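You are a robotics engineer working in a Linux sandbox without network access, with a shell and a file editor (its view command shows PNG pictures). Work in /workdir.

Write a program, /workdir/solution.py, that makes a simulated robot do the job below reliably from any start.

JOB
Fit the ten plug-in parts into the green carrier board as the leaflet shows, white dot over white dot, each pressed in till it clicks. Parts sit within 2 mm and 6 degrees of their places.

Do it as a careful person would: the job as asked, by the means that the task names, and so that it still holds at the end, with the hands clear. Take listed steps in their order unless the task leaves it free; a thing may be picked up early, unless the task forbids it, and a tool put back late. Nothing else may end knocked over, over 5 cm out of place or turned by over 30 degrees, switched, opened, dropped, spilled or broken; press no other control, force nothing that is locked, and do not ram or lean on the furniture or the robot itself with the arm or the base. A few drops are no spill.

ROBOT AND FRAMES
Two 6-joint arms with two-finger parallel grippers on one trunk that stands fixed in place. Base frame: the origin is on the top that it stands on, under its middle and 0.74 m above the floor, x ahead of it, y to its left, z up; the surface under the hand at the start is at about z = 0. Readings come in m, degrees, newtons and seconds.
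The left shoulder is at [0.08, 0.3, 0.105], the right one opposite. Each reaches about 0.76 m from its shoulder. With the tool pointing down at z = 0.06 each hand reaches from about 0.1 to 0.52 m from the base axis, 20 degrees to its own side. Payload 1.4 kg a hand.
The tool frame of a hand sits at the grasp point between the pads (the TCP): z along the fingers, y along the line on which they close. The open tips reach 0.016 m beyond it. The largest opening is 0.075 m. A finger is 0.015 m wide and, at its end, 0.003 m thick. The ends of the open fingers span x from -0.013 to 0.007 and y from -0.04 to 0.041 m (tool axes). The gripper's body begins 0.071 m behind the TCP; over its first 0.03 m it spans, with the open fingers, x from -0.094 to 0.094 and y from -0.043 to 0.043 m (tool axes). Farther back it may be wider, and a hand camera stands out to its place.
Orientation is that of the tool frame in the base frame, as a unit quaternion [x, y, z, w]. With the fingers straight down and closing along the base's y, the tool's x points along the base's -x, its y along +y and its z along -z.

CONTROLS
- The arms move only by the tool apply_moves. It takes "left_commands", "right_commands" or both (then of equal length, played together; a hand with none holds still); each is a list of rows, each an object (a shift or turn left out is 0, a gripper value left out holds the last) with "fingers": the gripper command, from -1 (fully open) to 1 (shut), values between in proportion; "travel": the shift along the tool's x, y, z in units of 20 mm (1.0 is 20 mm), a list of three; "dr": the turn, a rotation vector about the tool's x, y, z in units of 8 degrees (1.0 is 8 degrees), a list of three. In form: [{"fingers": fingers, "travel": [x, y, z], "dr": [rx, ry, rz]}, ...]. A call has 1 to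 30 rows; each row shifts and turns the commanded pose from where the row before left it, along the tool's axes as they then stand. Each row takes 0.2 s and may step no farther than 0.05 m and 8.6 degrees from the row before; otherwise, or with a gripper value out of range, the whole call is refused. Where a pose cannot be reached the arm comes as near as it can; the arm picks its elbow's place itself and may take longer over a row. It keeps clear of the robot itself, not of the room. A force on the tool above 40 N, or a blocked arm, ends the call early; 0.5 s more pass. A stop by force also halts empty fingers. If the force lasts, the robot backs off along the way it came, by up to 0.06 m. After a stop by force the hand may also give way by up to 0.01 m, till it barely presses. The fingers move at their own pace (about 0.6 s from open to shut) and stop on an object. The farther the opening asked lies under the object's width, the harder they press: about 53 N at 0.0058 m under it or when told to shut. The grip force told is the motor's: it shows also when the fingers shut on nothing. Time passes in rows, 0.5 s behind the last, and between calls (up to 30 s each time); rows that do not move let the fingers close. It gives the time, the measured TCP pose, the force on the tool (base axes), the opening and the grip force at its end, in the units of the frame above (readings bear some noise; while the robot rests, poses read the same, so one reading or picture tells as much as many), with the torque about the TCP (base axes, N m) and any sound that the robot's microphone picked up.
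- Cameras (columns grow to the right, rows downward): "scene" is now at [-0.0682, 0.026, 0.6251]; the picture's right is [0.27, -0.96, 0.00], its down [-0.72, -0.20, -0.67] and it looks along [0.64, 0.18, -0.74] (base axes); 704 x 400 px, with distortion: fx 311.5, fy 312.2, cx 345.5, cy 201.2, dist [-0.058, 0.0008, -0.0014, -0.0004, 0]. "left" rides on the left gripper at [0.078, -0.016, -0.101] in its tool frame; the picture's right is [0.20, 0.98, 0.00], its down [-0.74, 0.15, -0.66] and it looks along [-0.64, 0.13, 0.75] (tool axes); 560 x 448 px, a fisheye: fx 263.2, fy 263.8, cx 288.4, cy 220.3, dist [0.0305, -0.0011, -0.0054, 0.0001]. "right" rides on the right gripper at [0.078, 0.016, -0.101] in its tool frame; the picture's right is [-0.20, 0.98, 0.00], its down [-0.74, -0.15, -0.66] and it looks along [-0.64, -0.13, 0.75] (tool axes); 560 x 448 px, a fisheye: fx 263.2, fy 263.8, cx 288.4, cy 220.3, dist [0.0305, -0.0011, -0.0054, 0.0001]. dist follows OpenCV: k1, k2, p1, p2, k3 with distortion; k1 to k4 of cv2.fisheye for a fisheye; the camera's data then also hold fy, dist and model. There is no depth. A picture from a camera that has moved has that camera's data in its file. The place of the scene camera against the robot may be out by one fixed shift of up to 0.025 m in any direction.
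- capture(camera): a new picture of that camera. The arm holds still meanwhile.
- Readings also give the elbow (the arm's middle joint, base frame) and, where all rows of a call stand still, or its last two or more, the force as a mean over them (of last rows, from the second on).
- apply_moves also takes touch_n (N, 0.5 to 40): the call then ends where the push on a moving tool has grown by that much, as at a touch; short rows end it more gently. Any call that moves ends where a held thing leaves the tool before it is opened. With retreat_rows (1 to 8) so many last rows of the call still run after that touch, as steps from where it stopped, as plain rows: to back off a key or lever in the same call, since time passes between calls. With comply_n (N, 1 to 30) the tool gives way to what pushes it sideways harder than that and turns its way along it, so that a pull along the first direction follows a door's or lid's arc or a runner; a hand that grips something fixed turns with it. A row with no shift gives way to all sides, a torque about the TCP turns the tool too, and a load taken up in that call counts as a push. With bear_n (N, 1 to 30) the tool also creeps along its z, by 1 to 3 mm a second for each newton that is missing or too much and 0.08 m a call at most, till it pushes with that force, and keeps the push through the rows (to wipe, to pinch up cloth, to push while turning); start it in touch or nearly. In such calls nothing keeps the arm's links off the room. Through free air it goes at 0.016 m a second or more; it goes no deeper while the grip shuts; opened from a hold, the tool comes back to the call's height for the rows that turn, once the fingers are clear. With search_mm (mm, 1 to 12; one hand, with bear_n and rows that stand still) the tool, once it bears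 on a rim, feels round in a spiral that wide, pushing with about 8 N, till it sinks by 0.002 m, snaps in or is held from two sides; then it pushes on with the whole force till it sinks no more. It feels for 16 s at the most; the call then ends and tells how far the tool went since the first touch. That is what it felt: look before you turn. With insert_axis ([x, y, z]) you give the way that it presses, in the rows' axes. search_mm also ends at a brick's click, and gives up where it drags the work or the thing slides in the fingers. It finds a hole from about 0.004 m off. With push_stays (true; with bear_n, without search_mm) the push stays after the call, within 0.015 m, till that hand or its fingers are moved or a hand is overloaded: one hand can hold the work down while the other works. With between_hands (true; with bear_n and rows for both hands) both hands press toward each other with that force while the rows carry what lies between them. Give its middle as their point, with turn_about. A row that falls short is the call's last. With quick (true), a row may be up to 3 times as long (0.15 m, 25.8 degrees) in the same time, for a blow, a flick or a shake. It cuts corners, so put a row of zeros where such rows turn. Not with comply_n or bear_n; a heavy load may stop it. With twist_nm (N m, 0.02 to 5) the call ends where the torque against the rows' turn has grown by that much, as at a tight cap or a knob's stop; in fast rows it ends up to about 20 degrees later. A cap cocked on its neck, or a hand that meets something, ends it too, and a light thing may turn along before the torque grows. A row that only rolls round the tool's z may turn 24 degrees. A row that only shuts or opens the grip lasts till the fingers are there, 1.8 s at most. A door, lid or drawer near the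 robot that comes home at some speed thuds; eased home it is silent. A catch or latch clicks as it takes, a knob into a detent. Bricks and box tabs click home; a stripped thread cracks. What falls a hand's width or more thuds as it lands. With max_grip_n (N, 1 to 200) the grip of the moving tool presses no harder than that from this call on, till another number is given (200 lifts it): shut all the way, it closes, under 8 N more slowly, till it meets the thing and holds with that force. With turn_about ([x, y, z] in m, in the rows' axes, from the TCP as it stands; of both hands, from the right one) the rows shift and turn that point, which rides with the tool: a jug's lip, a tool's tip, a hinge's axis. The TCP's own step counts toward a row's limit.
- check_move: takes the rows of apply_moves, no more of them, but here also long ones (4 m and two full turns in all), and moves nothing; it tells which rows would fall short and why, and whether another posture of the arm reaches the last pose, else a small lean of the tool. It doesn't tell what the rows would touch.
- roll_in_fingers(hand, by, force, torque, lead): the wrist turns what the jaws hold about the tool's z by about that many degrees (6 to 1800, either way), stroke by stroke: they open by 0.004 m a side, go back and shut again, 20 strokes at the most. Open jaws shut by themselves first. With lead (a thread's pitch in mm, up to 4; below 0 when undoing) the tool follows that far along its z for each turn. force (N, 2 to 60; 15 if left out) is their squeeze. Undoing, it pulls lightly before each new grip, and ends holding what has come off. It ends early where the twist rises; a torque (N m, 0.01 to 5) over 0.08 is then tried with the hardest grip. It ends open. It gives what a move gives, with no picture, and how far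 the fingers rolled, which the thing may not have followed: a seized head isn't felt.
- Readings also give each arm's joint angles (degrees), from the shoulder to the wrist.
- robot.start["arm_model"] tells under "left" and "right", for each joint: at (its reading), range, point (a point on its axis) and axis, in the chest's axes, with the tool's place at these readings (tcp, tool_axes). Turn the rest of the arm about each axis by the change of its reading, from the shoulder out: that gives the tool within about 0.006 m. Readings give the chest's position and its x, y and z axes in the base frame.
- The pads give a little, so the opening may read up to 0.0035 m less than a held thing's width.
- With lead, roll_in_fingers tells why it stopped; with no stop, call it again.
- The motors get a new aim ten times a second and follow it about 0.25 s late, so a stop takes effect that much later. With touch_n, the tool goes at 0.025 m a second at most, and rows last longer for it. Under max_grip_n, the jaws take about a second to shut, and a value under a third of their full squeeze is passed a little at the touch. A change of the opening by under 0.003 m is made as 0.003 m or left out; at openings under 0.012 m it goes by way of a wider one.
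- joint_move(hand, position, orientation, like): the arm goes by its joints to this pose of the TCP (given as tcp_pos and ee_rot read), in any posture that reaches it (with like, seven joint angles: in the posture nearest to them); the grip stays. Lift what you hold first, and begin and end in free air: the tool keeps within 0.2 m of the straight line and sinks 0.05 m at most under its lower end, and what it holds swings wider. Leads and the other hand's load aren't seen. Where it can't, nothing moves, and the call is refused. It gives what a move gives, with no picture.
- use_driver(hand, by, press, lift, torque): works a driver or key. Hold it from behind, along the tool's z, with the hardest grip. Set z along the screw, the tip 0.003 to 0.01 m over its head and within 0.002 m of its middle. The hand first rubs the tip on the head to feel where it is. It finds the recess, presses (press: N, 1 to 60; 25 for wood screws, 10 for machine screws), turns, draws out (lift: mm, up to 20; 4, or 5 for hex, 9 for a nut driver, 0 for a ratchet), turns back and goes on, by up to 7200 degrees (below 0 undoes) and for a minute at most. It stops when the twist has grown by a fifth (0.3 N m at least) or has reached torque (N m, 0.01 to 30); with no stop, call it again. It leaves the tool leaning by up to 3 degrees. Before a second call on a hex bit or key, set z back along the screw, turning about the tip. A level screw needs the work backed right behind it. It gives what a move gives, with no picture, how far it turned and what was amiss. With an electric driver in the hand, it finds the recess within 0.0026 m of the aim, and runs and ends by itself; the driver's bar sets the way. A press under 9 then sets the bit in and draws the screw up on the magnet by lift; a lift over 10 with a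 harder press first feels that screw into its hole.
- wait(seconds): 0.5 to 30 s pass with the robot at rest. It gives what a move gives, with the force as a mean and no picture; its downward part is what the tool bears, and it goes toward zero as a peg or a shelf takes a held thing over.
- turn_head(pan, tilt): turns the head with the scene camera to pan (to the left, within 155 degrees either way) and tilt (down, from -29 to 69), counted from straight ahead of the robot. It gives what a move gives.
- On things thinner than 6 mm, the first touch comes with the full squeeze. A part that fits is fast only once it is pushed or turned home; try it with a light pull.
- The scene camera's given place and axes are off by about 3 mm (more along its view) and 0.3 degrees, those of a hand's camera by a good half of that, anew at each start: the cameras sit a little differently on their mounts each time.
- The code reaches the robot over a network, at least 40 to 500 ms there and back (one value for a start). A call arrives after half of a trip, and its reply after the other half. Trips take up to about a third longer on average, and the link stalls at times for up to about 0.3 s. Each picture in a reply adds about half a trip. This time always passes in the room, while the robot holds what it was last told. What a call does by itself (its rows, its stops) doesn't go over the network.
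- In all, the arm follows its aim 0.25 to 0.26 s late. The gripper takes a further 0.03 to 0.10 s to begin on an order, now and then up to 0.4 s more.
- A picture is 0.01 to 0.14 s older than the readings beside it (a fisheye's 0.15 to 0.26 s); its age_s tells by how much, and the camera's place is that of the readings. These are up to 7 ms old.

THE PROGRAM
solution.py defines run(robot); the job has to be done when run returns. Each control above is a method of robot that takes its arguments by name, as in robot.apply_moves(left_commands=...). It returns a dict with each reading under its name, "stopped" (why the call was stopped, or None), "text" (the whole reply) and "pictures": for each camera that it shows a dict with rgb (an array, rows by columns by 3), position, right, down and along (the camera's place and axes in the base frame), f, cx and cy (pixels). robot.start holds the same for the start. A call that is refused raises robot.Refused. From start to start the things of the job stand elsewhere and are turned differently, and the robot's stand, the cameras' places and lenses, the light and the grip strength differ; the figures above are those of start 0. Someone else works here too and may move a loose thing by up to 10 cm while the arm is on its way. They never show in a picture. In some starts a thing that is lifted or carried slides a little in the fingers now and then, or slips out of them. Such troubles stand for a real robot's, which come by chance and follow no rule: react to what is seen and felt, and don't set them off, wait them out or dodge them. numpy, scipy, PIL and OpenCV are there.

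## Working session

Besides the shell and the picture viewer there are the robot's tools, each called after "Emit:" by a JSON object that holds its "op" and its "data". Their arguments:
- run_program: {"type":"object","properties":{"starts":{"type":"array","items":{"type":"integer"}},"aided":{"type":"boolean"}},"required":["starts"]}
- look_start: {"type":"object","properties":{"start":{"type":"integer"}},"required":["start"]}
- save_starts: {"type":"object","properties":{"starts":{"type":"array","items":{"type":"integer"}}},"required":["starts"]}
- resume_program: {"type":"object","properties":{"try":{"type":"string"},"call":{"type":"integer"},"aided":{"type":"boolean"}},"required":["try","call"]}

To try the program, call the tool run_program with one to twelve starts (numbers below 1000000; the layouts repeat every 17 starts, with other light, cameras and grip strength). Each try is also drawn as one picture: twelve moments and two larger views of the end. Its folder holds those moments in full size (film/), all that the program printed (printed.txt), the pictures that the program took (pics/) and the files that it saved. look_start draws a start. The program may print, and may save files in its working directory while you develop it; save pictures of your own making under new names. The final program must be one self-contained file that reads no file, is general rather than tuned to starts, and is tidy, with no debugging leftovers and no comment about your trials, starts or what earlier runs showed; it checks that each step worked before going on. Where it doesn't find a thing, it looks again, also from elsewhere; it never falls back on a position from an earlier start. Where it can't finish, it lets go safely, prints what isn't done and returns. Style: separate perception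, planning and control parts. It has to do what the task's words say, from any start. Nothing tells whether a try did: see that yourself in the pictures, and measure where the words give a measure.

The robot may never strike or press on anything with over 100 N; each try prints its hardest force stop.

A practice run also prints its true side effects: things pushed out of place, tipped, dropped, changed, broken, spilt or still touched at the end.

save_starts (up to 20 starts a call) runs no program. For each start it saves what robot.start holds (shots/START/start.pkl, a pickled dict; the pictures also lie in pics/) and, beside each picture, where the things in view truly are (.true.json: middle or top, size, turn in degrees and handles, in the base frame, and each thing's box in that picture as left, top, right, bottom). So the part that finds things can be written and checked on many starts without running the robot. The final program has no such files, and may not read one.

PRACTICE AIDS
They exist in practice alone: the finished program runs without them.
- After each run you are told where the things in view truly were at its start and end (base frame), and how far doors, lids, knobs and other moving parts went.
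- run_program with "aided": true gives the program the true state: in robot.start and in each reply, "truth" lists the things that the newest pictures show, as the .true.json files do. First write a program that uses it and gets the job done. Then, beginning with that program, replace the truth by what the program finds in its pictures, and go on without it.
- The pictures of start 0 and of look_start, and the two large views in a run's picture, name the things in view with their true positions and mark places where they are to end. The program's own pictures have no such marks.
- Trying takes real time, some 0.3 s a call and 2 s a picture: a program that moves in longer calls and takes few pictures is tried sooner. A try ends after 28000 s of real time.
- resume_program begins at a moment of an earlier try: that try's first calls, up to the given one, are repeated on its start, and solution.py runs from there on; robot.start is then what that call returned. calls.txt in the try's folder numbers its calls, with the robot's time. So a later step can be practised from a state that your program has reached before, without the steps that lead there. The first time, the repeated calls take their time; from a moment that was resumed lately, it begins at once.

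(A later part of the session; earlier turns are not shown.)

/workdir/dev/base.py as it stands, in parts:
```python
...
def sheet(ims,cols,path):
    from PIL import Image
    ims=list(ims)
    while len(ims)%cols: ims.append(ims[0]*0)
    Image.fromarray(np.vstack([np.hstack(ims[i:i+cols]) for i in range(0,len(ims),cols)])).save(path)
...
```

```bash
cd /workdir; cat src/e_room.py src/f_control.py dev/lib.py dev/exp.py solution.py
```

```text
# =============================================================================
# PLANNING: what the hands must keep clear of
# =============================================================================

Block = namedtuple("Block", "pose half")     # an oriented box: its middle's frame and half its size


def block(pose, low, high):
    return Block(pose @ shift(*np.add(low, high) / 2), np.subtract(high, low) / 2)


def span(a, b, spacing):
    return np.linspace(a, b, 2 + int(norm(np.subtract(a, b)) / spacing))


@lru_cache(64)
def gripper_points(opening):
    """Points on the gripper and its camera, in the tool's frame (opening in mm)."""
    points = []
    for z in (16.3, 13, 9, 5, 0, -6, -12, -20, -30, -42, -55):
        back, front = np.interp(-z, (-16.3, 12, 55), (-6.6, -33, -98)), np.interp(-z, (-16.3, 12, 55), (6.5, 13, 22))
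        outer = np.interp(-z, (-16.3, 12, 55), (3, 8, 26))
        for x, side, y in itertools.product(span(back, front, 5 if z > -10 else 14), (-1, 1), (0, outer)):
            points.append((x, side * (opening / 2 + (y if x > -50 else y / 2)), z))
    points += itertools.product(span(-95, 28, 20), span(-47, 47, 20), (-70, -100))
    return np.array(points) * MM


def camera_points(arm):
    housing = np.array(list(itertools.product((-14, 0, 14), (-14, 0, 14), (-24, 0)))) * MM
    return np.vstack([carry(arm.mount, housing), span(arm.mount[:3, 3], (0, 0, -0.13), 0.02)])


def distance_to_blocks(points, blocks):
    """The least distance of any point to any block; below 0 inside one."""
    poses, halves = np.array([b.pose for b in blocks]), np.array([b.half for b in blocks])
    outside = np.abs((points - poses[:, None, :3, 3]) @ poses[:, :3, :3]) - halves[:, None]
    return (norm(np.maximum(outside, 0), axis=2) + np.minimum(outside.max(2), 0)).min()


def distance_to_rod(points, a, b, radius):
    along = np.clip((points - a) @ np.subtract(b, a) / (norm(np.subtract(b, a)) ** 2), 0, 1)
    return norm(points - a - along[:, None] * np.subtract(b, a), axis=1).min() - radius


ROBOT_RODS = [((0.06, y, -0.1), (0.06, y, 0.10), 0.055) for y in (-0.3, 0.3)] + [
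    ((-0.03, 0, -0.1), (-0.03, 0, 0.07), 0.062), ((-0.03, 0, 0.07), (-0.09, 0, 0.6), 0.04)]
ROBOT_BLOCKS = [block(shift(0.06, y, 0), (-0.04, -0.105, -0.1), (0.04, 0.105, 0.012)) for y in (-0.3, 0.3)]


def distance_to_robot(arm, joints, points):
    """How far a hand, given by its points, and its wrist stay from the robot's own body."""
    shoulder, elbow, wrist, roll, tool = arm.links(joints + arm.joint_errors)
    motors = np.array([wrist[:3, 3], roll[:3, 3], carry(roll, (0, 0, 0.045))])
    rods = ROBOT_RODS + [(shoulder[:3, 3], elbow[:3, 3], 0.04)]
    return min(distance_to_blocks(points, ROBOT_BLOCKS),
               *(min(distance_to_rod(points, *rod), distance_to_rod(motors, *rod) - 0.045) for rod in rods))
# =============================================================================
# CONTROL
# =============================================================================

JOINT_LAG = rad([0.3, 0.9, 0.5, 0.8, 0.55, 0.5])   # how far friction keeps a moving joint behind its aim
JOINT_SAG = rad([0.1, 0.1, 0.25, 0, 0, 0])
ROW_SHIFT, ROW_TURN = 0.02, rad(8)                 # the units of a row
LONGEST_CALL = 30


def row_between(a, b):
    twist = twist_between(a, b)
    return {"travel": (twist[:3] / ROW_SHIFT).tolist(), "dr": (twist[3:] / ROW_TURN).tolist()}


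def rows_needed(a, b, pace):
    twist = twist_between(a, b)
    return max(1, int(np.ceil(max(norm(twist[:3]) / pace, norm(twist[3:]) / rad(7.5)))))


def blend(a, b, share):
    return nudge(a, twist_between(a, b) * share)


class Hand:
    """Moves one arm. It keeps track of the commanded pose, since rows are steps from there."""

    def __init__(self, robot, arm):
        self.robot, self.arm, self.name = robot, arm, arm.name
        self.take(robot.start)
        self.aim, self.aim_known = self.arm.read_pose(self.joints), False

    def take(self, reply):
        """Takes in a reply's readings; the TCP's place refines the rounded joint angles."""
        self.reply, self.opening = reply, reply[f"{self.name}_width"]
        self.force = np.array(reply[f"{self.name}_wrist_force"])
        q = np.delete(rad(reply[f"{self.name}_joint angles"]), 2)
        place = self.arm.read_pose(q)[:3, 3]
        slopes = np.array([self.arm.read_pose(q + step)[:3, 3] - place for step in 1e-5 * np.eye(6)]).T / 1e-5
        self.joints = q + slopes.T @ np.linalg.solve(slopes @ slopes.T + 0.02 * np.eye(3), reply[f"{self.name}_tcp_pos"] - place)
        return reply

    @property
    def pose(self):
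        return self.arm.true_pose(self.joints)

    def view(self):
        data = self.robot.capture(camera=self.name)["pictures"][self.name]
        return hand_view(data, self.arm, self.joints, self.opening)

    def call(self, rows, **options):
        """Plays rows, and tells whether they all ran as asked."""
        reply = self.take(self.robot.apply_moves(**{f"{self.name}_commands": rows}, **options))
        clean = not reply["stopped"] and "out of reach" not in reply["text"]
        if not clean or "bear_n" in options:
            self.aim, self.aim_known = self.arm.read_pose(self.joints), False
        return clean

    def play(self, aims, pace=0.035, opening=None, **options):
        """Takes the commanded pose through a list of read poses."""
        steps = [self.aim]
        for aim in aims:
            count = rows_needed(steps[-1], aim, pace)
            steps += [blend(steps[-1], aim, i / count) for i in range(1, count + 1)]
        for first in range(0, len(steps) - 1, LONGEST_CALL):
            part = steps[first:first + LONGEST_CALL + 1]
            rows = [row_between(a, b) for a, b in zip(part, part[1:])]
            if opening is not None:
                rows[0]["fingers"] = 1 - 2 * opening / FULL_OPENING
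            self.aim = part[-1]
            if not self.call(rows, **options):
                return False
        return True

    def sync(self):
        """Sets the commanded pose afresh. Only for free air."""
        if not self.aim_known:
            self.aim = self.arm.read_pose(self.joints - JOINT_SAG)
            self.take(self.robot.joint_move(hand=self.name, position=self.aim[:3, 3].tolist(),
                                            orientation=Rotation.from_matrix(self.aim[:3, :3]).as_quat().tolist()))
            self.aim_known = True

    def follow(self, path, **options):
        """Goes through a list of joint angles, each joint's aim leading by what friction will take off."""
        aims, last = [], self.joints
        for q in path:
            moving = np.abs(q - last) > rad(0.12)
            lead = np.where(moving, np.sign(q - last), 0) * JOINT_LAG
            aims.append(self.arm.read_pose(np.clip(q + lead - JOINT_SAG, *JOINT_LIMITS.T)))
            last = np.where(moving, q, last)
        return self.play(aims, **options)

    def swing(self, goal, **options):
        """Goes to some joint angles, all joints in step."""
        count = 1 + int(np.abs(goal - self.joints).max() / rad(5))
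        return self.follow([self.joints + (goal - self.joints) * i / count for i in range(1, count + 1)], **options)

    def glide(self, goal, pace=0.015, **options):
        """Takes the tool straight to a true pose."""
        start = self.pose
        count = rows_needed(start, goal, pace)
        path = [self.arm.joints_for(blend(start, goal, i / count)) for i in range(1, count + 1)]
        return all(q is not None for q in path) and self.follow(path, **options)

    def set_opening(self, opening, **options):
        return self.call([{"fingers": 1 - 2 * opening / FULL_OPENING}], **options)
import os; os.environ.setdefault("OPENBLAS_NUM_THREADS","1")
import sys, glob, pickle, time, json
sys.path.insert(0,'/workdir/dev')
for _f in sorted(glob.glob('/workdir/src/*.py')): exec(compile(open(_f).read(),_f,'exec'))
from base import sheet,label,zoom
np.set_printoptions(precision=3, suppress=True, linewidth=170)
def pics(run): return [x for x in pickle.load(open(f'/workdir/runs/{run}/log.pkl','rb')) if x[0]=='pic']
def u8(x,k=1): 
    x=np.clip(x*255,0,255).astype(np.uint8)
    return cv2.resize(x,None,fx=k,fy=k,interpolation=cv2.INTER_CUBIC) if k!=1 else x
SC=np.r_[[1000]*3,[57.296]*3]
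NAMES={'motor driver module':'driver','regulator module':'regulator','processor module':'processor','motion sensor module':'sensor','radio module':'radio','power relay':'relay','fuse cartridge':'fuse','round buzzer':'buzzer'}
from lib import *
import base
class Log:
    """robot proxy that records everything"""
    def __init__(s,robot): s.r=robot; s.start=robot.start; s.Refused=robot.Refused; s.log=[]; s.n=0
    def __getattr__(s,name):
        def f(**kw):
            out=getattr(s.r,name)(**kw); s.n+=1; s.last=out
            return out
        return f
def keep(log,hand,view,tag,**kw):
    p=view.picture
    log.append(dict(tag=tag,h=hand.name,rgb=(p.rgb*255+0.5).astype(np.uint8),given=p.given,camera=view.camera,joints=hand.joints.copy(),opening=hand.opening,mount=hand.arm.mount.copy(),**kw))
def say(hand,tag,goal=None):
    r=hand.reply; e='' if goal is None else (twist_between(goal,hand.pose)*SC).round(1)
    extra=[l for l in r['text'].split('\n') if not l.startswith(('left_','right_','time','chest','head','left joints','right joints'))]
    print(tag,'t',r['time'],'tcp',(hand.pose[:3,3]*1000).round(1),e,'F',hand.force,'w',hand.opening,r[hand.name+'_gripper_force'],r['stopped'],' | '.join(extra),flush=True)
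def scene_board(robot):
    pic=Picture(robot.start['pictures']['scene']); v=View(pic,pic.given,pic.valid)
    rel=pic.rgb/v.light; g=v.ground(BOARD_HEIGHT); m=(rel[...,1]>1.6*rel[...,0])&(rel[...,1]>1.2*rel[...,2])&in_work_area(g)&(g[...,0]<0.42)
    c=np.median(g[m],0); guess=frame(rot_z(-np.pi/2),c)
    best=max((v.fit(board_model(),shift(x,y,0)@guess,belief(guess,guess,[30,30,10],[0.5,0.5,5]),(4,3,2,1,0.6)) for x in (-.015,0,.015) for y in (-.015,0,.015)),key=agreement_of)
    print('scene board',best.pose[:3,3],deg(heading(best.pose)),best.agreement)
    return frame(rot_z(heading(best.pose)),(*best.pose[:2,3],BOARD_HEIGHT))
def safe(hand,goal,z=0.085):
    up=lambda M: shift(0,0,max(0,z-M[2,3]))@M
    hand.glide(up(hand.pose)); hand.sync(); hand.swing(hand.arm.joints_for(up(goal)))
    if goal[2,3]<z: hand.glide(goal)
def calib(hand,cal,log,model):
    arm=hand.arm; hand.sync()
    c=cal.board[:3,3]; az=np.arctan2(*(c-arm.foot)[1::-1]); n=0
    for yaw,pitch,z,ahead in [(0,0,0.12,-0.07),(-70,0,0.09,-0.04),(70,0,0.09,-0.04),(0,35,0.11,0.03),(-60,25,0.1,0.0),(60,25,0.1,0.0),(100,0,0.11,-0.06),(-100,0,0.11,-0.06)]:
        y=az+rad(yaw); M=frame(tool_turn(y,rad(pitch)),(*(c[:2]-ahead*np.array([np.cos(y),np.sin(y)])),z))
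        if limit_margin(arm.joints_for(M))<rad(3): continue
        hand.swing(arm.joints_for(M)); hand.call([{}]); v=hand.view()
        f=fit_board(v,model,cal.board,0.03 if n<3 else 0.01); n+=1
        if f.pose is None: print('no board'); continue
        e=twist_between(cal.board,f.pose)*SC; cal.add(arm,hand.joints,inv(v.camera)@f.pose); keep(log,hand,v,'board',board=f.pose)
        print('cal',round(f.agreement,2),e.round(1),deg(arm.joint_errors).round(1))
def find(view,kind,xy,yaws,reach=45):
    model=part_model(kind); pic=view.picture; best=[]
    for yaw in yaws:
        pose=rest(kind,yaw,*xy); d=view.draw(model,pose,fine=1,margin=5)
        if d is None: continue
        big=pic.window(carry(inv(view.camera)@pose,model.outline),reach); win=d.window
        I=pic.rgb[big[1]:big[3],big[0]:big[2]]
        d=Drawing(pic,[(model,inv(view.camera)@pose)],win,1)
        S=d.paint(d.expected*view.light,1.2); sc=cv2.matchTemplate(I,S,cv2.TM_CCOEFF_NORMED); _,v,_,loc=cv2.minMaxLoc(sc)
        du=np.array(loc)+big[:2]-np.array(win[:2]); cw=carry(pose,(model.low+model.high)/2)
        ray=view.camera[:3,:3]@pic.rays(view.pixels(cw)+du); o=view.camera[:3,3]; p=o+ray*(cw[2]-o[2])/ray[2]
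        best.append((v,shift(*(p-cw))@pose))
    best.sort(key=lambda b:-b[0])
    return max((view.fit(model,pose,belief(pose,np.eye(4),[10,10,1],[0.3,0.3,10]),(3,2,1.2,0.7)) for v,pose in best[:3]),key=agreement_of,default=NO_FIT)
def rest(kind,yaw,x,y):
    if kind in('relay','fuse'):
        H,W=(25,18) if kind=='relay' else (20,10)
        return frame(rot_z(yaw)@rot_x(np.pi/2),(x,y,W/2000))@shift(0,0,-H/2000)
    return frame(rot_z(yaw),(x,y,0))
def settle(hand,goal,tol=0.001,n=5,**kw):
    for i in range(n):
        hand.glide(goal,**kw); e=twist_between(goal,hand.pose)
        if norm(e[:3])<tol: break
    return i
import sys; sys.path.insert(0,'/workdir/dev')
from exp import *
def run(robot):
    log=[]
    try: go(robot,log)
    finally: pickle.dump(log,open('log.pkl','wb'))
def go(robot,log):
    arms=[Arm(h) for h in SIDES]; L,R=[Hand(robot,a) for a in arms]
    cal=Calibration(arms,scene_board(robot)); model=board_model()
    R.sync(); R.swing(R.arm.joints_for(frame(tool_turn(-1.2),(0.16,-0.55,0.13))))
    L.sync(); L.swing(L.arm.joints_for(frame(tool_turn(0.5),(0.3,0.42,0.11))))
    arm=L.arm; data=[]
    for az in (0.2,0.15,0.1,0.05,0,-0.06):
      for pitch in (0.026,0.09):
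        for roll in range(-105,111,42):
            P=[frame(rot_z(np.arctan2(az-0.3,x-0.06))@tool_turn(rad(roll)),(x,az,pitch)) for x in np.arange(0.22,0.0,-0.009)]
            P=[p for p in P if limit_margin(arm.read_joints(p))>rad(1)]
            if len(P)<2: continue
            q0=arm.read_joints(L.aim); q1=arm.read_joints(P[0])
            pre=[arm.read_pose(q0+(q1-q0)*s) for s in (0.2,0.4,0.6,0.8)]
            S=[L.aim]+pre+P
            r=robot.check_move(left_commands=[row_between(a,b) for a,b in zip(S,S[1:])])
            data.append((az,pitch,roll,S[1:],r['text']))
            if 0: print('chk',az,pitch,roll,round(norm(P[0][:2,3]-arm.foot[:2]),3),round(norm(P[-1][:2,3]-arm.foot[:2]),3),r['text'][:330].replace('\n',' | '))
    pickle.dump(data,open('chk.pkl','wb'))
    v=L.view(); print('mount',calibrate_mount(L.arm,v),L.arm.mount[:3,3]*1000)
    calib(L,cal,log,model); hand=L
    hand.set_opening(0.025)
    def touch(M,tag,n=4):
        safe(hand,M,0.09); down=hand.pose[:3,:3].T@-UP
        hand.call([{}]*10,bear_n=n,insert_axis=down.tolist()); say(hand,tag); v=hand.view()
        b=fit_board(v,model,cal.board,0.003); keep(log,hand,v,tag,board=b.pose)
        print('   tilt',deg(np.arccos(-hand.pose[2,2])).round(1),'by board',None if b.pose is None else ((cal.board@inv(b.pose)@hand.pose)[:3,3]*1000).round(1))
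        hand.call([{}]*3,bear_n=1,insert_axis=down.tolist()); say(hand,'   relieved')
        g=shift(0,0,0.04)@hand.pose; hand.glide(g); say(hand,'   lifted',g)
    b=cal.board
    touch(b@frame(tool_turn(np.pi/2),(-0.029,-0.045,0.032)),'board')
    touch(b@frame(tool_turn(np.pi/2),(-0.03,0.078,0.025)),'plate')
    touch(b@frame(tool_turn(np.pi/2),(-0.14,0.0,0.014)),'table')
    for pitch in (-48,-43,-38,-30,40,50,55,60):
        yaw=(-60 if pitch>0 else 100)
        best=max(((limit_margin(arm.joints_for(frame(tool_turn(rad(y),rad(pitch)),(0.3,0.42,0.03)))),y) for y in (range(-100,-50,10) if pitch>0 else range(70,140,10))))
        print(pitch,deg(best[0]),best[1])
        touch(frame(tool_turn(rad(best[1]),rad(pitch)),(0.3,0.42,0.05)),f'pitch {pitch}')
```

View /workdir/start0/pics/000_scene.png

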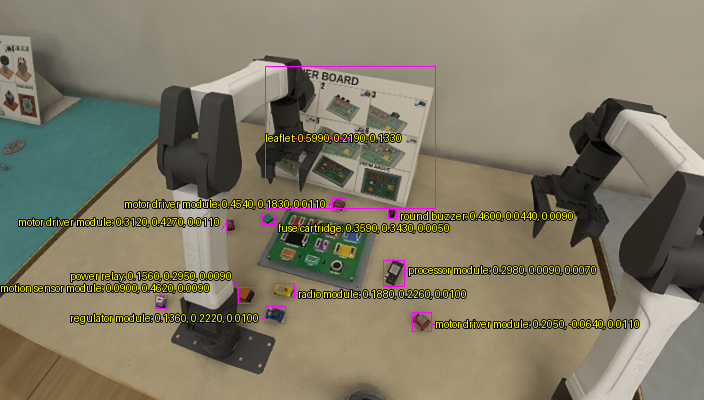

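```bash
cd /workdir; cat dev/t9.py dev/show.py; sed -n 1,200p dev/base.py | grep -n "def " ; ls shots/0 shots/0/pics; cat shots/0/pics/*scene.true.json | head -c 5000; cat runs/010_start6/printed.txt | tail -60
```

```text
from lib import *
ims=[]; ch=[]
for st in (0,2,5,8,11,14):
    s=pickle.load(open(f'../shots/{st}/start.pkl','rb')); pic=Picture(s['pictures']['scene']); v=View(pic,pic.given,pic.valid)
    xs=np.arange(0.8,0,-0.003); ys=np.arange(0.7,-0.5,-0.003)
    X=np.stack(np.broadcast_arrays(xs[:,None],ys[None,:],0.0),-1); uv=v.pixels(X).astype(np.float32)
    im=cv2.remap(pic.rgb,uv[...,0],uv[...,1],cv2.INTER_LINEAR)/v.light
    l=np.log(blur(im,0.7)+0.05); 
    ims.append(label(u8(im*0.6),st)); ch.append(u8(np.stack([0.5+(l[...,0]-l[...,1]),0.5+l.mean(-1)*0.5,0.5+(l[...,2]-l[...,1])*1.5],-1)))
    print(st,v.light,[ (t['centre'],t['yaw'],t['size']) for t in json.load(open(f'../shots/{st}/pics/000_scene.true.json'))['things'] if t['name']=='leaflet'])
sheet(ims[:3]+ch[:3]+ims[3:]+ch[3:],3,'../pics/f.png')
from lib import *
run=sys.argv[1]; log=pickle.load(open(glob.glob(f'/workdir/runs/{run}*/log.pkl')[0],'rb'))
sel=eval(sys.argv[2]) if len(sys.argv)>2 else [i for i,x in enumerate(log) if x['tag']!='board']
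ims=[label(cv2.resize(np.ascontiguousarray(log[i]['rgb'][110:270,190:390][::-1,::-1]),None,fx=2,fy=2,interpolation=cv2.INTER_CUBIC),f"{i} {log[i]['tag']}") for i in sel]
ims=[(255*np.clip((i/255.)**0.8*1.15,0,1)).astype(np.uint8) for i in ims]
sheet(ims,4,'/workdir/pics/s.png')
4:def rx(a): c,s=np.cos(a),np.sin(a); return np.array([[1,0,0],[0,c,-s],[0,s,c]])
5:def ry(a): c,s=np.cos(a),np.sin(a); return np.array([[c,0,s],[0,1,0],[-s,0,c]])
6:def rz(a): c,s=np.cos(a),np.sin(a); return np.array([[c,-s,0],[s,c,0],[0,0,1]])
8:def T(R=np.eye(3),p=(0,0,0)):
11:def rotvec(R): return Rot.from_matrix(R[:3,:3]).as_rotvec()
12:def expr(v): return Rot.from_rotvec(v).as_matrix()
15:def fk(h,q):
19:def ik(h,M):
29:def margin(q):
32:def ori(yaw=0,pitch=0,roll=0): return rz(rad(yaw))@ry(-rad(pitch))@rx(rad(roll))@DOWN
33:def meas(r,h): return T(Rot.from_quat(r[h+'_ee_rot']).as_matrix(), r[h+'_tcp_pos'])
34:def joints(r,h): return rad(np.array(r[h+'_joint angles']))[[0,1,3,4,5,6]]
35:def row(A,B):
38:def line(A,B,step=0.03,turn=7.):
42:def jline(h,A,B,step=0.035,turn=7.5):
47:def campose(p):
51:    def __init__(s,robot,h,log):
53:    def play(s,P,fingers=None,**kw):
61:    def to(s,B,**kw): return s.play(line(s.cmd,B),**kw)
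62:    def jto(s,B,**kw): return s.play(jline(s.h,s.cmd,B),**kw)
63:    def jmove(s,B):
66:    def pic(s,cam=None,tag=None):
69:    def rep(s,tag=''):
72:def camT(h):
76:def view_pose(h,target,yaw,pitch,z,ahead):
81:def basedist(h,M):
85:def project(p,X):
95:def rays(p,uv):
107:def app(M,X): return np.asarray(X,float)@M[:3,:3].T+M[:3,3]
108:def zoom(p,target,half=0.03,n=300,C=None,gain=1.3,up=(0,0,1)):
117:def sheet(ims,cols,path):
122:def label(im,s):
124:def ortho(p,C,x0,x1,y0,y1,z,res=0.0002,B=np.eye(4)):
shots/0:
pics
start.pkl

shots/0/pics:
000_left.json
000_left.png
000_left.true.json
000_right.json
000_right.png
000_right.true.json
000_scene.json
000_scene.png
000_scene.true.json
{"time_s": 0.0, "things": [{"name": "motor driver module", "centre": [0.454, 0.183, 0.011], "size": [0.028, 0.024, 0.021], "yaw": 81.0, "tilt": 0, "foot_top_z": [0.0, 0.021], "box": [332, 198, 345, 211]}, {"name": "motor driver module", "centre": [0.312, 0.427, 0.011], "size": [0.028, 0.024, 0.021], "yaw": -140.0, "tilt": 0, "foot_top_z": [0.0, 0.021], "box": [226, 219, 235, 231]}, {"name": "motor driver module", "centre": [0.205, -0.064, 0.011], "size": [0.028, 0.024, 0.021], "yaw": 59.0, "tilt": 0, "foot_top_z": [0.0, 0.021], "box": [412, 312, 431, 331]}, {"name": "regulator module", "centre": [0.136, 0.222, 0.01], "size": [0.034, 0.022, 0.02], "yaw": 90.0, "tilt": 0, "foot_top_z": [0.0, 0.02], "box": [265, 306, 285, 323]}, {"name": "processor module", "centre": [0.298, 0.009, 0.007], "size": [0.056, 0.026, 0.014], "yaw": 168.0, "tilt": 0, "foot_top_z": [0.0, 0.014], "box": [383, 260, 404, 286]}, {"name": "motion sensor module", "centre": [0.09, 0.462, 0.009], "size": [0.022, 0.018, 0.018], "yaw": 8.0, "tilt": 0, "foot_top_z": [0.0, 0.018], "box": [155, 295, 167, 308]}, {"name": "radio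 module", "centre": [0.188, 0.226, 0.01], "size": [0.038, 0.02, 0.02], "yaw": -91.0, "tilt": 0, "foot_top_z": [0.0, 0.02], "box": [273, 283, 294, 297]}, {"name": "power relay", "centre": [0.156, 0.295, 0.009], "size": [0.024, 0.018, 0.025], "yaw": 177.0, "tilt": 90, "foot_top_z": [0.0, 0.018], "box": [238, 287, 255, 303]}, {"name": "fuse cartridge", "centre": [0.359, 0.343, 0.005], "size": [0.022, 0.01, 0.02], "yaw": 67.0, "tilt": 90, "foot_top_z": [0.0, 0.01], "box": [262, 213, 274, 224]}, {"name": "round buzzer", "centre": [0.46, 0.044, 0.009], "size": [0.018, 0.018, 0.017], "yaw": -158.0, "tilt": 0, "foot_top_z": [0.0, 0.017], "box": [388, 209, 396, 218]}, {"name": "leaflet", "centre": [0.599, 0.219, 0.133], "size": [0.42, 0.193, 0.265], "yaw": -93.0, "tilt": 0, "foot_top_z": [0.0, 0.265], "box": [265, 66, 435, 208]}]}mount True [ 76.026 -15.799 -98.694]
cal 0.89 [  8.2 -21.2  -1.    0.9  -3.4  -1.9] [-1.4  0.3  0.1  0.6  0.9  0.4]
cal 0.94 [-1.7  4.3 -1.5  1.7 -1.9  0.3] [-0.5 -0.2  1.2  2.6  1.1  1.3]
cal 0.95 [ 1.2  0.2 -1.8  0.3  0.1  0. ] [-0.1  0.2  0.6  2.7  1.   1.7]
cal 0.86 [-0.   2.1 -1.3 -0.4 -0.3  0.2] [-0.1 -0.1  0.9  2.6  1.1  1.6]
cal 0.94 [-0.1 -0.6 -0.1  0.2 -0.  -0.2] [-0.2 -0.2  1.   2.7  1.1  1.6]
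cal 0.94 [-0.3 -1.   0.2 -0.1 -0.4  0.2] [-0.  -0.2  1.   2.7  1.1  1.7]
cal 0.87 [ 0.6  0.8  0.5  0.3 -0.2 -0.2] [-0.1 -0.2  0.9  2.8  1.1  1.7]
board t 101.8 tcp [258.5  20.4  33.9]  F [ 1.7 -0.4  5.8] w 0.0246 0.0 None 
   tilt 0.1 by board [260.5  20.8  34.7]
   relieved t 103.9 tcp [258.5  20.5  33.9]  F [0.8 0.8 4.9] w 0.0246 0.1 None 
   lifted t 105.3 tcp [258.8  20.2  65.8] [-0.3 -0.3  8.1 -0.2  0.1  0. ] F [ 0.7 -1.1 -4.4] w 0.0246 0.0 None 
plate t 114.3 tcp [384.1  21.3  22.3]  F [ 1.4 -1.2  4.3] w 0.0246 0.1 None 
   tilt 0.5 by board [384.6  21.1  22.9]
   relieved t 116.6 tcp [384.1  21.3  22.3]  F [ 1.6 -1.1  5.4] w 0.0246 0.1 None 
   lifted t 118.0 tcp [385.1  20.7  57. ] [-1.  -0.6  5.3 -0.  -0.1 -0.2] F [-9.2  7.2 -2.3] w 0.0246 0.1 None 
table t 127.8 tcp [304.7 130.1  15.2]  F [1.2 0.5 6. ] w 0.0246 0.5 None 
   tilt 0.1 by board [308.3 130.1  16.6]
   relieved t 130.0 tcp [304.6 130.   15.3]  F [ 0.3 -1.2  4.9] w 0.0246 0.0 None 
   lifted t 131.4 tcp [304.6 131.4  48.9] [ 0.1  1.4  6.4 -0.1  0.1 -0.2] F [-0.1 -0.1 -3.3] w 0.0246 0.1 None 
-48 37.6356225956348 130
pitch -48 t 143.9 tcp [300.8 421.   35.6]  F [0.2 0.2 6.3] w 0.0246 0.0 None 
   tilt 47.9 by board [286.7 460.8 -62. ]
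   relieved t 145.8 tcp [300.6 421.1  35.7]  F [0.2 0.9 5.8] w 0.0246 0.0 None 
   lifted t 147.1 tcp [300.6 421.   70.4] [-3.9  0.1  3.6 -0.1  0.1 -0.2] F [-0.5  0.1 -4.3] w 0.0246 0.1 None 
-43 39.08352705068631 130
pitch -43 t 154.5 tcp [302.  423.5  26.2]  F [-2.7 -0.2  7.8] w 0.0246 0.1 None 
   tilt 42.9 by board [314.3 412.9  14.6]
   relieved t 156.4 tcp [301.9 423.3  26.4]  F [-2.   0.6  5.5] w 0.0246 0.3 None 
   lifted t 158.0 tcp [302.1 423.3  61. ] [-3.6 -0.1  4.   0.1  0.   0.1] F [ 0.2  1.2 -3.6] w 0.0246 0.0 None 
-38 40.08312852867168 130
pitch -38 t 165.4 tcp [302.2 424.3  19.3]  F [-1.2  2.1  3.1] w 0.0246 0.0 None 
   tilt 38.0 by board None
   relieved t 167.2 tcp [302.4 424.1  17.7]  F [-1.1  0.9  3.8] w 0.0246 0.6 None 
   lifted t 168.5 tcp [302.9 424.6  53.5] [-2.7 -0.7  3.2 -0.2  0.1 -0.3] F [ 0.  -0.1 -2.1] w 0.0246 0.0 None 
-30 40.90534737906405 130
pitch -30 t 176.4 tcp [301.8 423.9  19.6]  F [-1.7  1.4  2.1] w 0.0246 0.1 None 
   tilt 29.9 by board None
   relieved t 178.2 tcp [301.6 423.6  17.4]  F [-4.3 -2.9  3.3] w 0.0246 0.3 None 
   lifted t 179.6 tcp [303.2 425.1  53.4] [-2.1 -2.2  3.4 -0.   0.1  0. ] F [-0.8  0.3 -3. ] w 0.0246 0.0 None 
40 10.86339510545923 -60
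pitch 40 t 195.2 tcp [302.1 423.5  18.3]  F [-1.9  0.7  1.6] w 0.0246 0.1 None 
   tilt 39.8 by board None
   relieved t 197.2 tcp [302.8 424.   16.2]  F [0.7 2.9 3.6] w 0.0246 0.0 None 
   lifted t 198.6 tcp [302.5 424.   53.7] [ 1.8 -0.3  1.9 -0.2  0.   0. ] F [-2.6 -4.2 -3.2] w 0.0246 0.0 None 
50 0.6957229874420672 -60
pitch 50 t 206.6 tcp [302.3 421.8  17.9]  F [0.2 1.7 2.5] w 0.0246 0.1 None 
   tilt 49.8 by board None
   relieved t 208.5 tcp [302.7 422.6  15.8]  F [0.  1.7 3.1] w 0.0246 0.1 None 
   lifted t 209.9 tcp [302.5 422.5  52.5] [ 2.5 -0.2  2.1  0.1 -0.1 -0.3] F [ 1.5 -0.9 -2.7] w 0.0246 0.1 None 
55 -5.251088458010669 -60
pitch 55 t 217.9 tcp [300.5 420.6  20.4]  F [ 0.  -0.1  3.9] w 0.0246 0.1 None 
   tilt 55.0 by board None
   relieved t 219.8 tcp [300.8 420.8  20.3]  F [1.  3.5 4.7] w 0.0246 0.1 None 
   lifted t 221.2 tcp [300.1 420.6  56.1] [ 3.6 -0.4  2.2 -0.2 -0.1 -0.1] F [-0.3 -3.  -3.6] w 0.0246 0.0 None 
60 -11.877748502574228 -60
pitch 60 t 229.3 tcp [294.  417.   30.8]  F [-0.3 -0.5  6.2] w 0.0246 0.1 None 
   tilt 60.0 by board None
   relieved t 231.2 tcp [294.2 416.9  30.8]  F [-1.   0.   4.5] w 0.0246 0.1 None 
   lifted t 232.6 tcp [294.4 417.7  65.1] [ 5.   1.7  2.3 -0.2 -0.1 -0. ] F [ 0.7  0.3 -2.9] w 0.0246 0.0 None 
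```

```bash
cd /workdir/dev; python show.py 008; python -c "
from lib import *
log=pickle.load(open('/workdir/runs/008_start6/log.pkl','rb'))
print([(i,x['tag']) for i,x in enumerate(log)])
sheet([log[i]['rgb'] for i in (0,3,7,10)],2,'/workdir/pics/f.png')
"; cat ../runs/008_start6/printed.txt | cut -c1-260
```

```text
[(0, 'board'), (1, 'board'), (2, 'board'), (3, 'board'), (4, 'board'), (5, 'board'), (6, 'board'), (7, 'look'), (8, 'at'), (9, 'shut'), (10, 'up'), (11, 'first'), (12, 'hover'), (13, 'down'), (14, 'hover'), (15, 'down'), (16, 'hover'), (17, 'down'), (18, 'hover'), (19, 'down'), (20, 'hover'), (21, 'down'), (22, 'hover'), (23, 'down'), (24, 'hover'), (25, 'down'), (26, 'hover'), (27, 'down'), (28, 'hover'), (29, 'down'), (30, 'hover'), (31, 'down'), (32, 'hover'), (33, 'down'), (34, 'hover'), (35, 'down'), (36, 'hover'), (37, 'down'), (38, 'hover'), (39, 'down'), (40, 'hover'), (41, 'down'), (42, 'hover'), (43, 'down'), (44, 'hover'), (45, 'down'), (46, 'hover'), (47, 'down'), (48, 'hover'), (49, 'down'), (50, 'hover'), (51, 'down'), (52, 'hover'), (53, 'down'), (54, 'hover'), (55, 'down'), (56, 'hover'), (57, 'press'), (58, 'press'), (59, 'press'), (60, 'press'), (61, 'press'), (62, 'press'), (63, 'left')]
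motor driver module [0.129, -0.169, 0.011] -113.0
motor driver module [0.385, 0.164, 0.011] -126.0
motor driver module [0.198, -0.15, 0.011] -30.0
regulator module [0.125, 0.209, 0.01] 67.0
processor module [0.171, -0.015, 0.007] -165.0
motion sensor module [0.264, 0.21, 0.009] 171.0
radio module [0.477, -0.104, 0.01] 108.0
power relay [0.236, -0.28, 0.009] 17.0
fuse cartridge [0.143, 0.124, 0.005] 72.0
round buzzer [0.221, -0.22, 0.009] 50.0
leaflet [0.617, -0.009, 0.133] -90.0
scene board [ 0.332 -0.019  0.024] -89.97810916967931 0.8747174143791199
mount False [  78.  -16. -101.]
cal 0.88 [  6.9 -19.9   1.3   1.   -3.5  -1.9] [-1.4  0.4  0.6  2.   1.2  0.5]
cal 0.94 [-2.2 -2.2 -0.7  0.4 -0.4  0.4] [-0.8  0.8  0.   2.8  1.1  0.9]
cal 0.94 [ 0.5 -0.3 -0.9  0.3  0.3  0.1] [-0.1  1.  -0.2  2.9  1.1  1.6]
cal 0.86 [-1.3  3.  -1.2 -0.3 -0.2  0.2] [-0.1  0.6  0.2  2.8  1.2  1.6]
cal 0.95 [ 0.8 -1.4 -0.2  0.3  0.1 -0.1] [-0.2  0.3  0.5  2.7  1.1  1.6]
cal 0.95 [-0.5 -0.3  0.1 -0.1 -0.3  0.2] [0.  0.4 0.4 2.8 1.1 1.7]
cal 0.86 [ 0.8  1.2  0.5  0.3 -0.2 -0.2] [-0.   0.4  0.4  2.9  1.1  1.7]
[(10, 0), (10, 1), (-5, 2), (-47, 3)]
found 0.8869163990020752 [ 0.372  0.166 -0.   ] -125.14669334791785
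above t 78.4 tcp [374.4 166.4  42.5] [-1.9  1.4 -0.2 -0.3 -0.3 -0.2] F [ 9.1 -3.5  1.7] w 0.04 0.0 None 
at t 81.6 tcp [372.9 166.3  27.6] [-0.8  0.5 -0.3 -0.1 -0.2 -0.2] F [ 1.5 -1.4  0.2] w 0.04 0.0 None 
at 0.8150120377540588 [ 1.637 -0.43   1.393 -0.134  0.409  0.024]
shut t 83.3 tcp [372.6 166.2  27.8]  F [-0.4  2.   0.5] w 0.0141 50.5 None 
shut 0.8029207587242126 [-2.074 -0.525  0.474 -0.024  1.37   1.205]
held [-0.14  -1.579  1.34  -0.209  1.594  1.237]
up t 85.3 tcp [373.6 167.1  78.7]  F [-2.4  1.2 -3.3] w 0.0141 50.7 None 
up 0.9082141518592834 [ 0.043  0.682 -1.918 -3.251 -0.679 -1.011]
    t 96.3 tcp [347.9  61.9  50.9]  F [ 2.  -0.2  2.8] w 0.0141 51.2 None 
0 from [-1.8 -0.6  8.8 -0.4  0.2  0.1] to [ 0.7  1.6  5.5  0.2 -0.2  0. ] inhand [ 0.2  0.5 -0.4  2.3 -0.5  0.1] dt 2.6 jm [ 1.   0.8  6.4 -0.3  0.5 -0. ] 1.8
    t 102.8 tcp [347.2  63.2  47.2]  F [ 3.5 -0.5  2.7] w 0.0141 51.8 None 
1 from [ 0.5  1.1  7.7  0.1 -0.1 -0. ] to [-0.2  0.5  1.5  0.2 -0.1 -0. ] inhand [ 0.6 -0.  -0.5 -0.1 -1.8 -0.4] dt 2.6 jm [ 0.8  0.5  6.8 -0.3  0.4  0.1] 1.7
    t 109.1 tcp [346.9  62.6  48. ]  F [ 1.  -0.6  2.5] w 0.0141 50.9 None 
2 from [ 0.9  2.1 10.6  0.1 -0.   0.1] to [-0.1  0.4  3.  -0.1  0.2 -0. ] inhand [ 0.3 -0.5  0.8  1.2 -0.6  0.3] dt 2.6 jm [ 0.3  1.2  6.  -0.4  0.4 -0.1] 1.9
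    t 115.6 tcp [347.7  63.6  47. ]  F [ 1.1 -1.5  0.2] w 0.0141 51.1 None 
3 from [ 1.2  1.4  7.9 -0.  -0.1 -0.1] to [-0.1  0.4  1.7 -0.1  0.1 -0.1] inhand [ 0.6 -0.1 -0.4 -0.3 -1.7 -0.2] dt 2.7 jm [ 2.   1.   7.1 -0.5  0.6  0.1] 1.8
    t 122.1 tcp [347.7  64.1  47.5]  F [ 3.1 -1.9  2.7] w 0.0141 51.0 None 
4 from [-0.9  0.4  8.  -0.3  0.2 -0.1] to [-0.4  0.3  2.1 -0.2  0.  -0.1] inhand [ 0.5 -0.4  0.4  0.5 -1.2  0.1] dt 2.6 jm [ 1.5  0.9  6.9 -0.4  0.6  0. ] 1.8
    t 128.5 tcp [344.3  62.8  51.6]  F [ 5.2 -3.6  5.5] w 0.0141 51.2 None 
5 from [ 0.5 -1.5  8.2 -0.  -0.   0. ] to [-0.1 -2.3  6.3 -0.2  0.   0. ] inhand [ 0.2  0.1  0.2  1.4 -0.5  0.2] dt 2.6 jm [ 0.9  0.7  5.9 -0.3  0.6 -0.1] 1.8
    t 134.8 tcp [342.8  64.2  51.3]  F [ 3.3 -2.9  6.1] w 0.0141 51.2 None 
6 from [-0.5 -2.8  8.6 -0.2  0.2  0.1] to [-1.6 -4.4  6.  -0.5  0.4  0.1] inhand [ 0.5 -1.1  1.9  1.1 -0.7 -0.9] dt 2.5 jm [ 1.6  1.7  6.5 -0.5  0.7  0. ] 1.9
    t 141.3 tcp [346.1  62.3  50.9]  F [ 3.1 -1.2  5.7] w 0.0141 50.9 None 
7 from [-0.1 -2.2  9.2 -0.2  0.1  0.1] to [ 0.9 -0.8  5.7  0.1 -0.1  0.1] inhand [ 0.1 -0.  -0.2 -0.1 -0.2 -0.1] dt 2.5 jm [ 1.5  1.3  6.2 -0.5  0.6 -0. ] 1.9
    t 147.9 tcp [346.8  63.1  50.4]  F [ 2.7 -1.7  4.4] w 0.0141 50.9 None 
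8 from [ 1.9  0.7  9.7  0.1 -0.1  0.1] to [ 0.8 -0.7  5.5 -0.   0.   0.1] inhand [ 0.1  0.1 -0.8 -0.7 -0.7  0.3] dt 2.5 jm [ 1.8  0.1  5.9 -0.4  0.5  0.2] 1.8
    t 154.2 tcp [347.4  63.6  46.4]  F [-0.1 -0.4  3.6] w 0.0141 50.7 None 
9 from [-1.   0.2  6.4  0.1 -0.   0.1] to [-0.3  0.6  1.4  0.4 -0.3  0.1] inhand [ 0.5 -0.  -0.   0.7 -1.3  0. ] dt 2.5 jm [ 1.   1.1  6.3 -0.4  0.5 -0.1] 1.9
    t 160.6 tcp [344.4  67.1  51.7]  F [ 5.3 -4.   5.6] w 0.0141 50.8 None 
10 from [-2.5 -2.6  8.3 -0.3  0.1  0.1] to [-3.3 -3.7  6.2 -0.4  0.2  0.1] inhand [ 0.2 -0.7  1.2  1.2  0.1 -0.1] dt 2.6 jm [ 0.8  0.5  5.7 -0.3  0.6 -0. ] 1.9
    t 167.0 tcp [348.1  64.1  45.9]  F [ 0.9 -0.8  5. ] w 0.0141 51.2 None 
11 from [-0.3 -0.3  7.8 -0.5  0.   0.1] to [-0.1  0.4  1.1 -0.6  0.2  0.1] inhand [ 0.5 -0.6  0.4 -0.2 -1.1 -0.1] dt 2.6 jm [ 2.2  0.9  6.7 -0.5  0.6  0.1] 1.7
    t 173.4 tcp [347.5  63.   47.2]  F [ 2.6 -1.5  1.8] w 0.0141 51.1 None 
12 from [ 0.2  0.9  8.9 -0.1 -0.2  0.1] to [-0.1  0.6  1.5  0.1 -0.3  0.1] inhand [ 0.5 -0.1  0.2  0.8 -1.2 -0.1] dt 2.6 jm [ 1.   0.7  6.1 -0.3  0.6 -0.1] 1.8
    t 179.7 tcp [346.8  63.7  49.9]  F [ 1.2 -0.3  4.8] w 0.0141 51.4 None 
13 from [ 0.8  1.9  9.1 -0.2  0.2  0. ] to [-0.8 -0.3  4.8 -0.6  0.5  0. ] inhand [ 0.9 -0.6  0.5  0.3 -2.7 -0.1] dt 2.5 jm [ 1.2  0.9  6.1 -0.4  0.5 -0. ] 1.9
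    t 186.3 tcp [345.5  64.5  50.9]  F [ 1.8 -1.2  5.3] w 0.0141 50.5 None 
14 from [-1.8 -1.6  8.7 -0.4  0.4  0. ] to [-1.9 -1.8  6.  -0.7  0.6 -0. ] inhand [ 0.5 -0.8  1.2  0.8 -1.1 -0.4] dt 2.6 jm [ 1.1  1.6  5.9 -0.4  0.5  0. ] 1.9
    t 192.8 tcp [343.5  65.4  51.6]  F [ 6.8 -4.1  6. ] w 0.0141 51.3 None 
15 from [-1.3 -1.5  8.8 -0.1  0.1  0.1] to [-2.7 -3.6  6.1 -0.4  0.4  0.1] inhand [ 0.3 -0.9  1.1 -0.  -0.3 -0.3] dt 2.6 jm [ 1.8  0.8  6.7 -0.4  0.6  0. ] 1.8
    t 199.4 tcp [346.9  65.4  51.1]  F [ 2.2 -2.1  7. ] w 0.0141 51.3 None 
16 from [-1.9  0.9  8.1 -0.3  0.3  0.1] to [-2.6 -0.2  6.1 -0.6  0.5  0.1] inhand [ 0.1 -0.9  0.9  0.  -0.2  0.9] dt 2.6 jm [ 1.2  1.1  6.2 -0.4  0.6 -0.1] 1.9
    t 205.9 tcp [344.5  65.3  51.5]  F [ 5.1 -3.8  6.9] w 0.0141 51.1 None 
17 from [-0.8 -0.   8.2  0.   0.  -0.2] to [-2.5 -2.3  6.1 -0.4  0.3 -0.2] inhand [ 0.1 -0.6  1.   1.2 -0.2  0.2] dt 2.6 jm [-0.   1.3  4.  -0.4  0.5 -0.2] 1.8
    t 212.2 tcp [345.   65.6  51.4]  F [ 3.7 -2.6  5.3] w 0.0141 51.7 None 
18 from [-0.4  0.5  9.3 -0.1  0.1 -0.1] to [-2.4 -2.4  6.  -0.6  0.4 -0.1] inhand [ 0.2 -0.6  1.1  1.1 -0.2  0.1] dt 2.5 jm [ 1.2  0.1  5.9 -0.3  0.5  0.1] 1.7
    t 218.4 tcp [345.1  62.7  51.6]  F [ 3.5 -3.   5.6] w 0.0141 50.7 None 
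19 from [ 0.6 -1.6  8.7 -0.3  0.2  0.1] to [ 0.3 -1.9  6.2 -0.3  0.2  0.1] inhand [ 0.3  0.2 -0.7  0.1 -1.2  0.5] dt 2.5 jm [ 1.8  1.1  6.6 -0.5  0.6  0. ] 1.8
    t 225.1 tcp [344.3  62.9  51.2]  F [ 2.3 -2.3  6.4] w 0.0141 50.7 None 
20 from [-0.1 -2.3  8.9 -0.2  0.1  0.1] to [-0.3 -2.7  6.2 -0.5  0.4  0.1] inhand [ 0.4 -0.2  0.6  1.8 -0.8 -0. ] dt 2.6 jm [ 0.4  1.4  5.2 -0.4  0.5 -0. ] 1.8
    t 231.6 tcp [344.6  62.3  51.3]  F [ 3.1 -1.   7.2] w 0.0141 50.7 None 
21 from [ 0.8 -2.2  8.8 -0.2 -0.1  0.1] to [ 0.7 -2.4  6.3 -0.2 -0.1  0.1] inhand [ 0.2  0.2 -1.  -0.5 -0.8  0.2] dt 2.6 jm [ 1.8  1.2  6.4 -0.5  0.7  0. ] 1.7
(array([ 0.7,  0.2,  8.2, -0.1, -0.1,  0. ]), array([ 0.2, -0.4, -0.1, -0.2, -0.6,  0.5]))
press 5 t 241.1 tcp [346.9  63.2  50.1]  F [ 1.2 -1.6  5.4] w 0.0141 50.7 None 
(array([ 0.4, -0.2,  5. , -0. , -0.1,  0. ]), array([ 0.2,  0.1, -0.6,  0. , -1. ,  0.5]))
press 10 t 243.7 tcp [346.8  62.9  49.6]  F [ 4.5 -1.9 10.2] w 0.0141 51.4 None 
(array([ 0.3, -0.1,  4.9, -0. , -0.2,  0. ]), array([ 0.3,  0. , -0.6, -0.3, -1.1,  0.4]))
press 15 t 246.2 tcp [347.2  63.   48.5]  F [ 4.4 -2.8 14. ] w 0.0141 51.1 None 
(array([ 0.3,  0.2,  4.6,  0.2, -0.3, -0. ]), array([ 0.2, -0. , -0.6, -0.2, -1. ,  0.7]))
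press 20 t 248.8 tcp [347.1  62.9  47.2]  F [ 2.7 -1.5 17.2] w 0.0141 50.4 None 
(array([ 0.3,  0.5,  4.3,  0.6, -0.5, -0.1]), array([ 0.1, -0.2, -0.3, -0.2, -0.6,  0.5]))
press 25 t 251.4 tcp [347.6  63.2  41.7]  F [ 1.9 -0.4 21.7] w 0.0141 50.6 None heard: snap
(array([-0. ,  1.2, -0.8,  0.8, -0.5, -0.2]), array([ 0.3, -0.9,  1.7,  0.6, -0.1, -0.1]))
press 30 t 254.1 tcp [347.2  63.   40.1]  F [-0.3  1.2 27.6] w 0.0141 50.6 None 
(array([ 0. ,  1.4, -0.9,  1. , -0.6, -0.2]), array([ 0.3, -1.3,  2.1, -0.1,  0.2, -0.4]))
open t 256.0 tcp [345.   61.7  43.2]  F [-0.7  1.4  0.8] w 0.0242 0.1 stopped in row 1 (left hand): the force on the tool passed its limit at 40 N (the readings are from after the stop); the commanded pose is now the measured one stops so far: 1, the hardest a
left t 257.0 tcp [344.4  63.4  64.8] [ 1.2  1.9  8.3 -0.6  0.8 -0.1] F [ 0.7 -1.1 -3. ] w 0.0221 0.0 None stops so far: 1, the hardest at 40 N
```

View /workdir/pics/f.png

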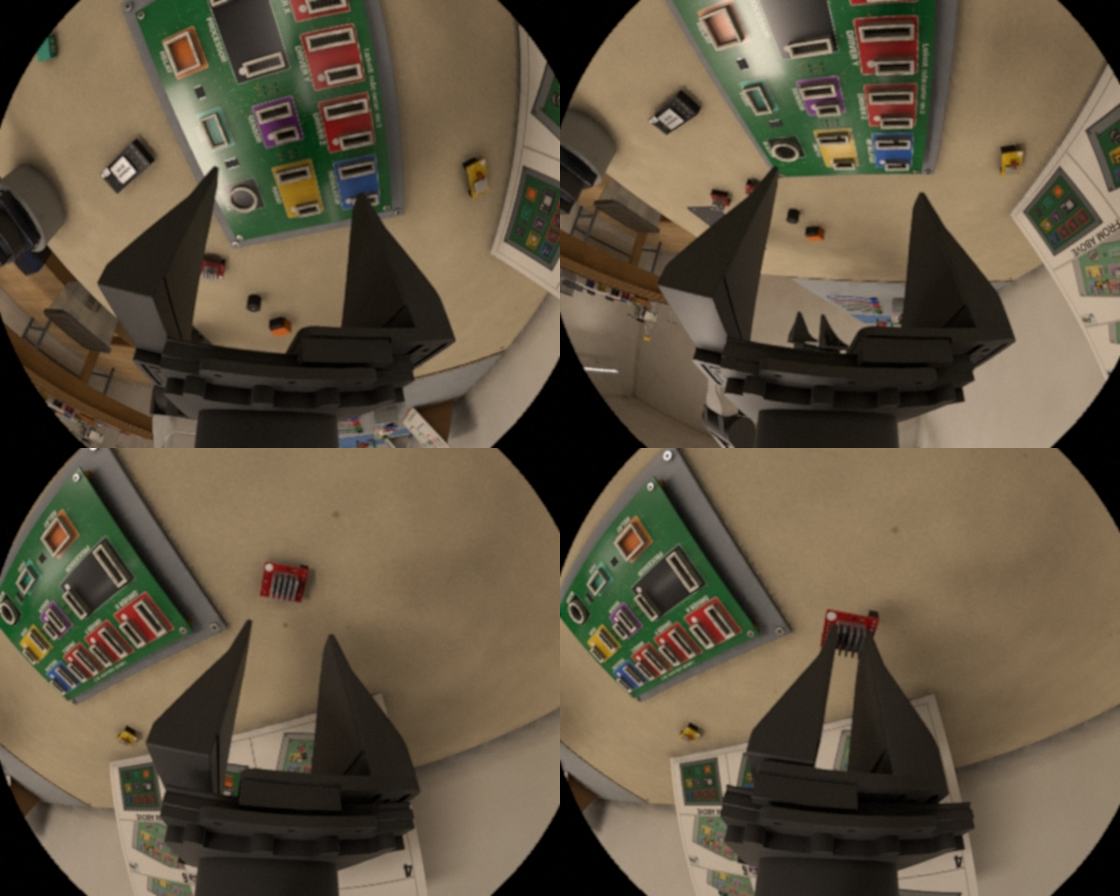

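View /workdir/pics/s.png

```text
read_image /workdir/pics/s.png failed: ret.returncode=1, ret.stderr=b'convert: the picture is 1600x4800 pixels; each side may be at most 4096\n'
```

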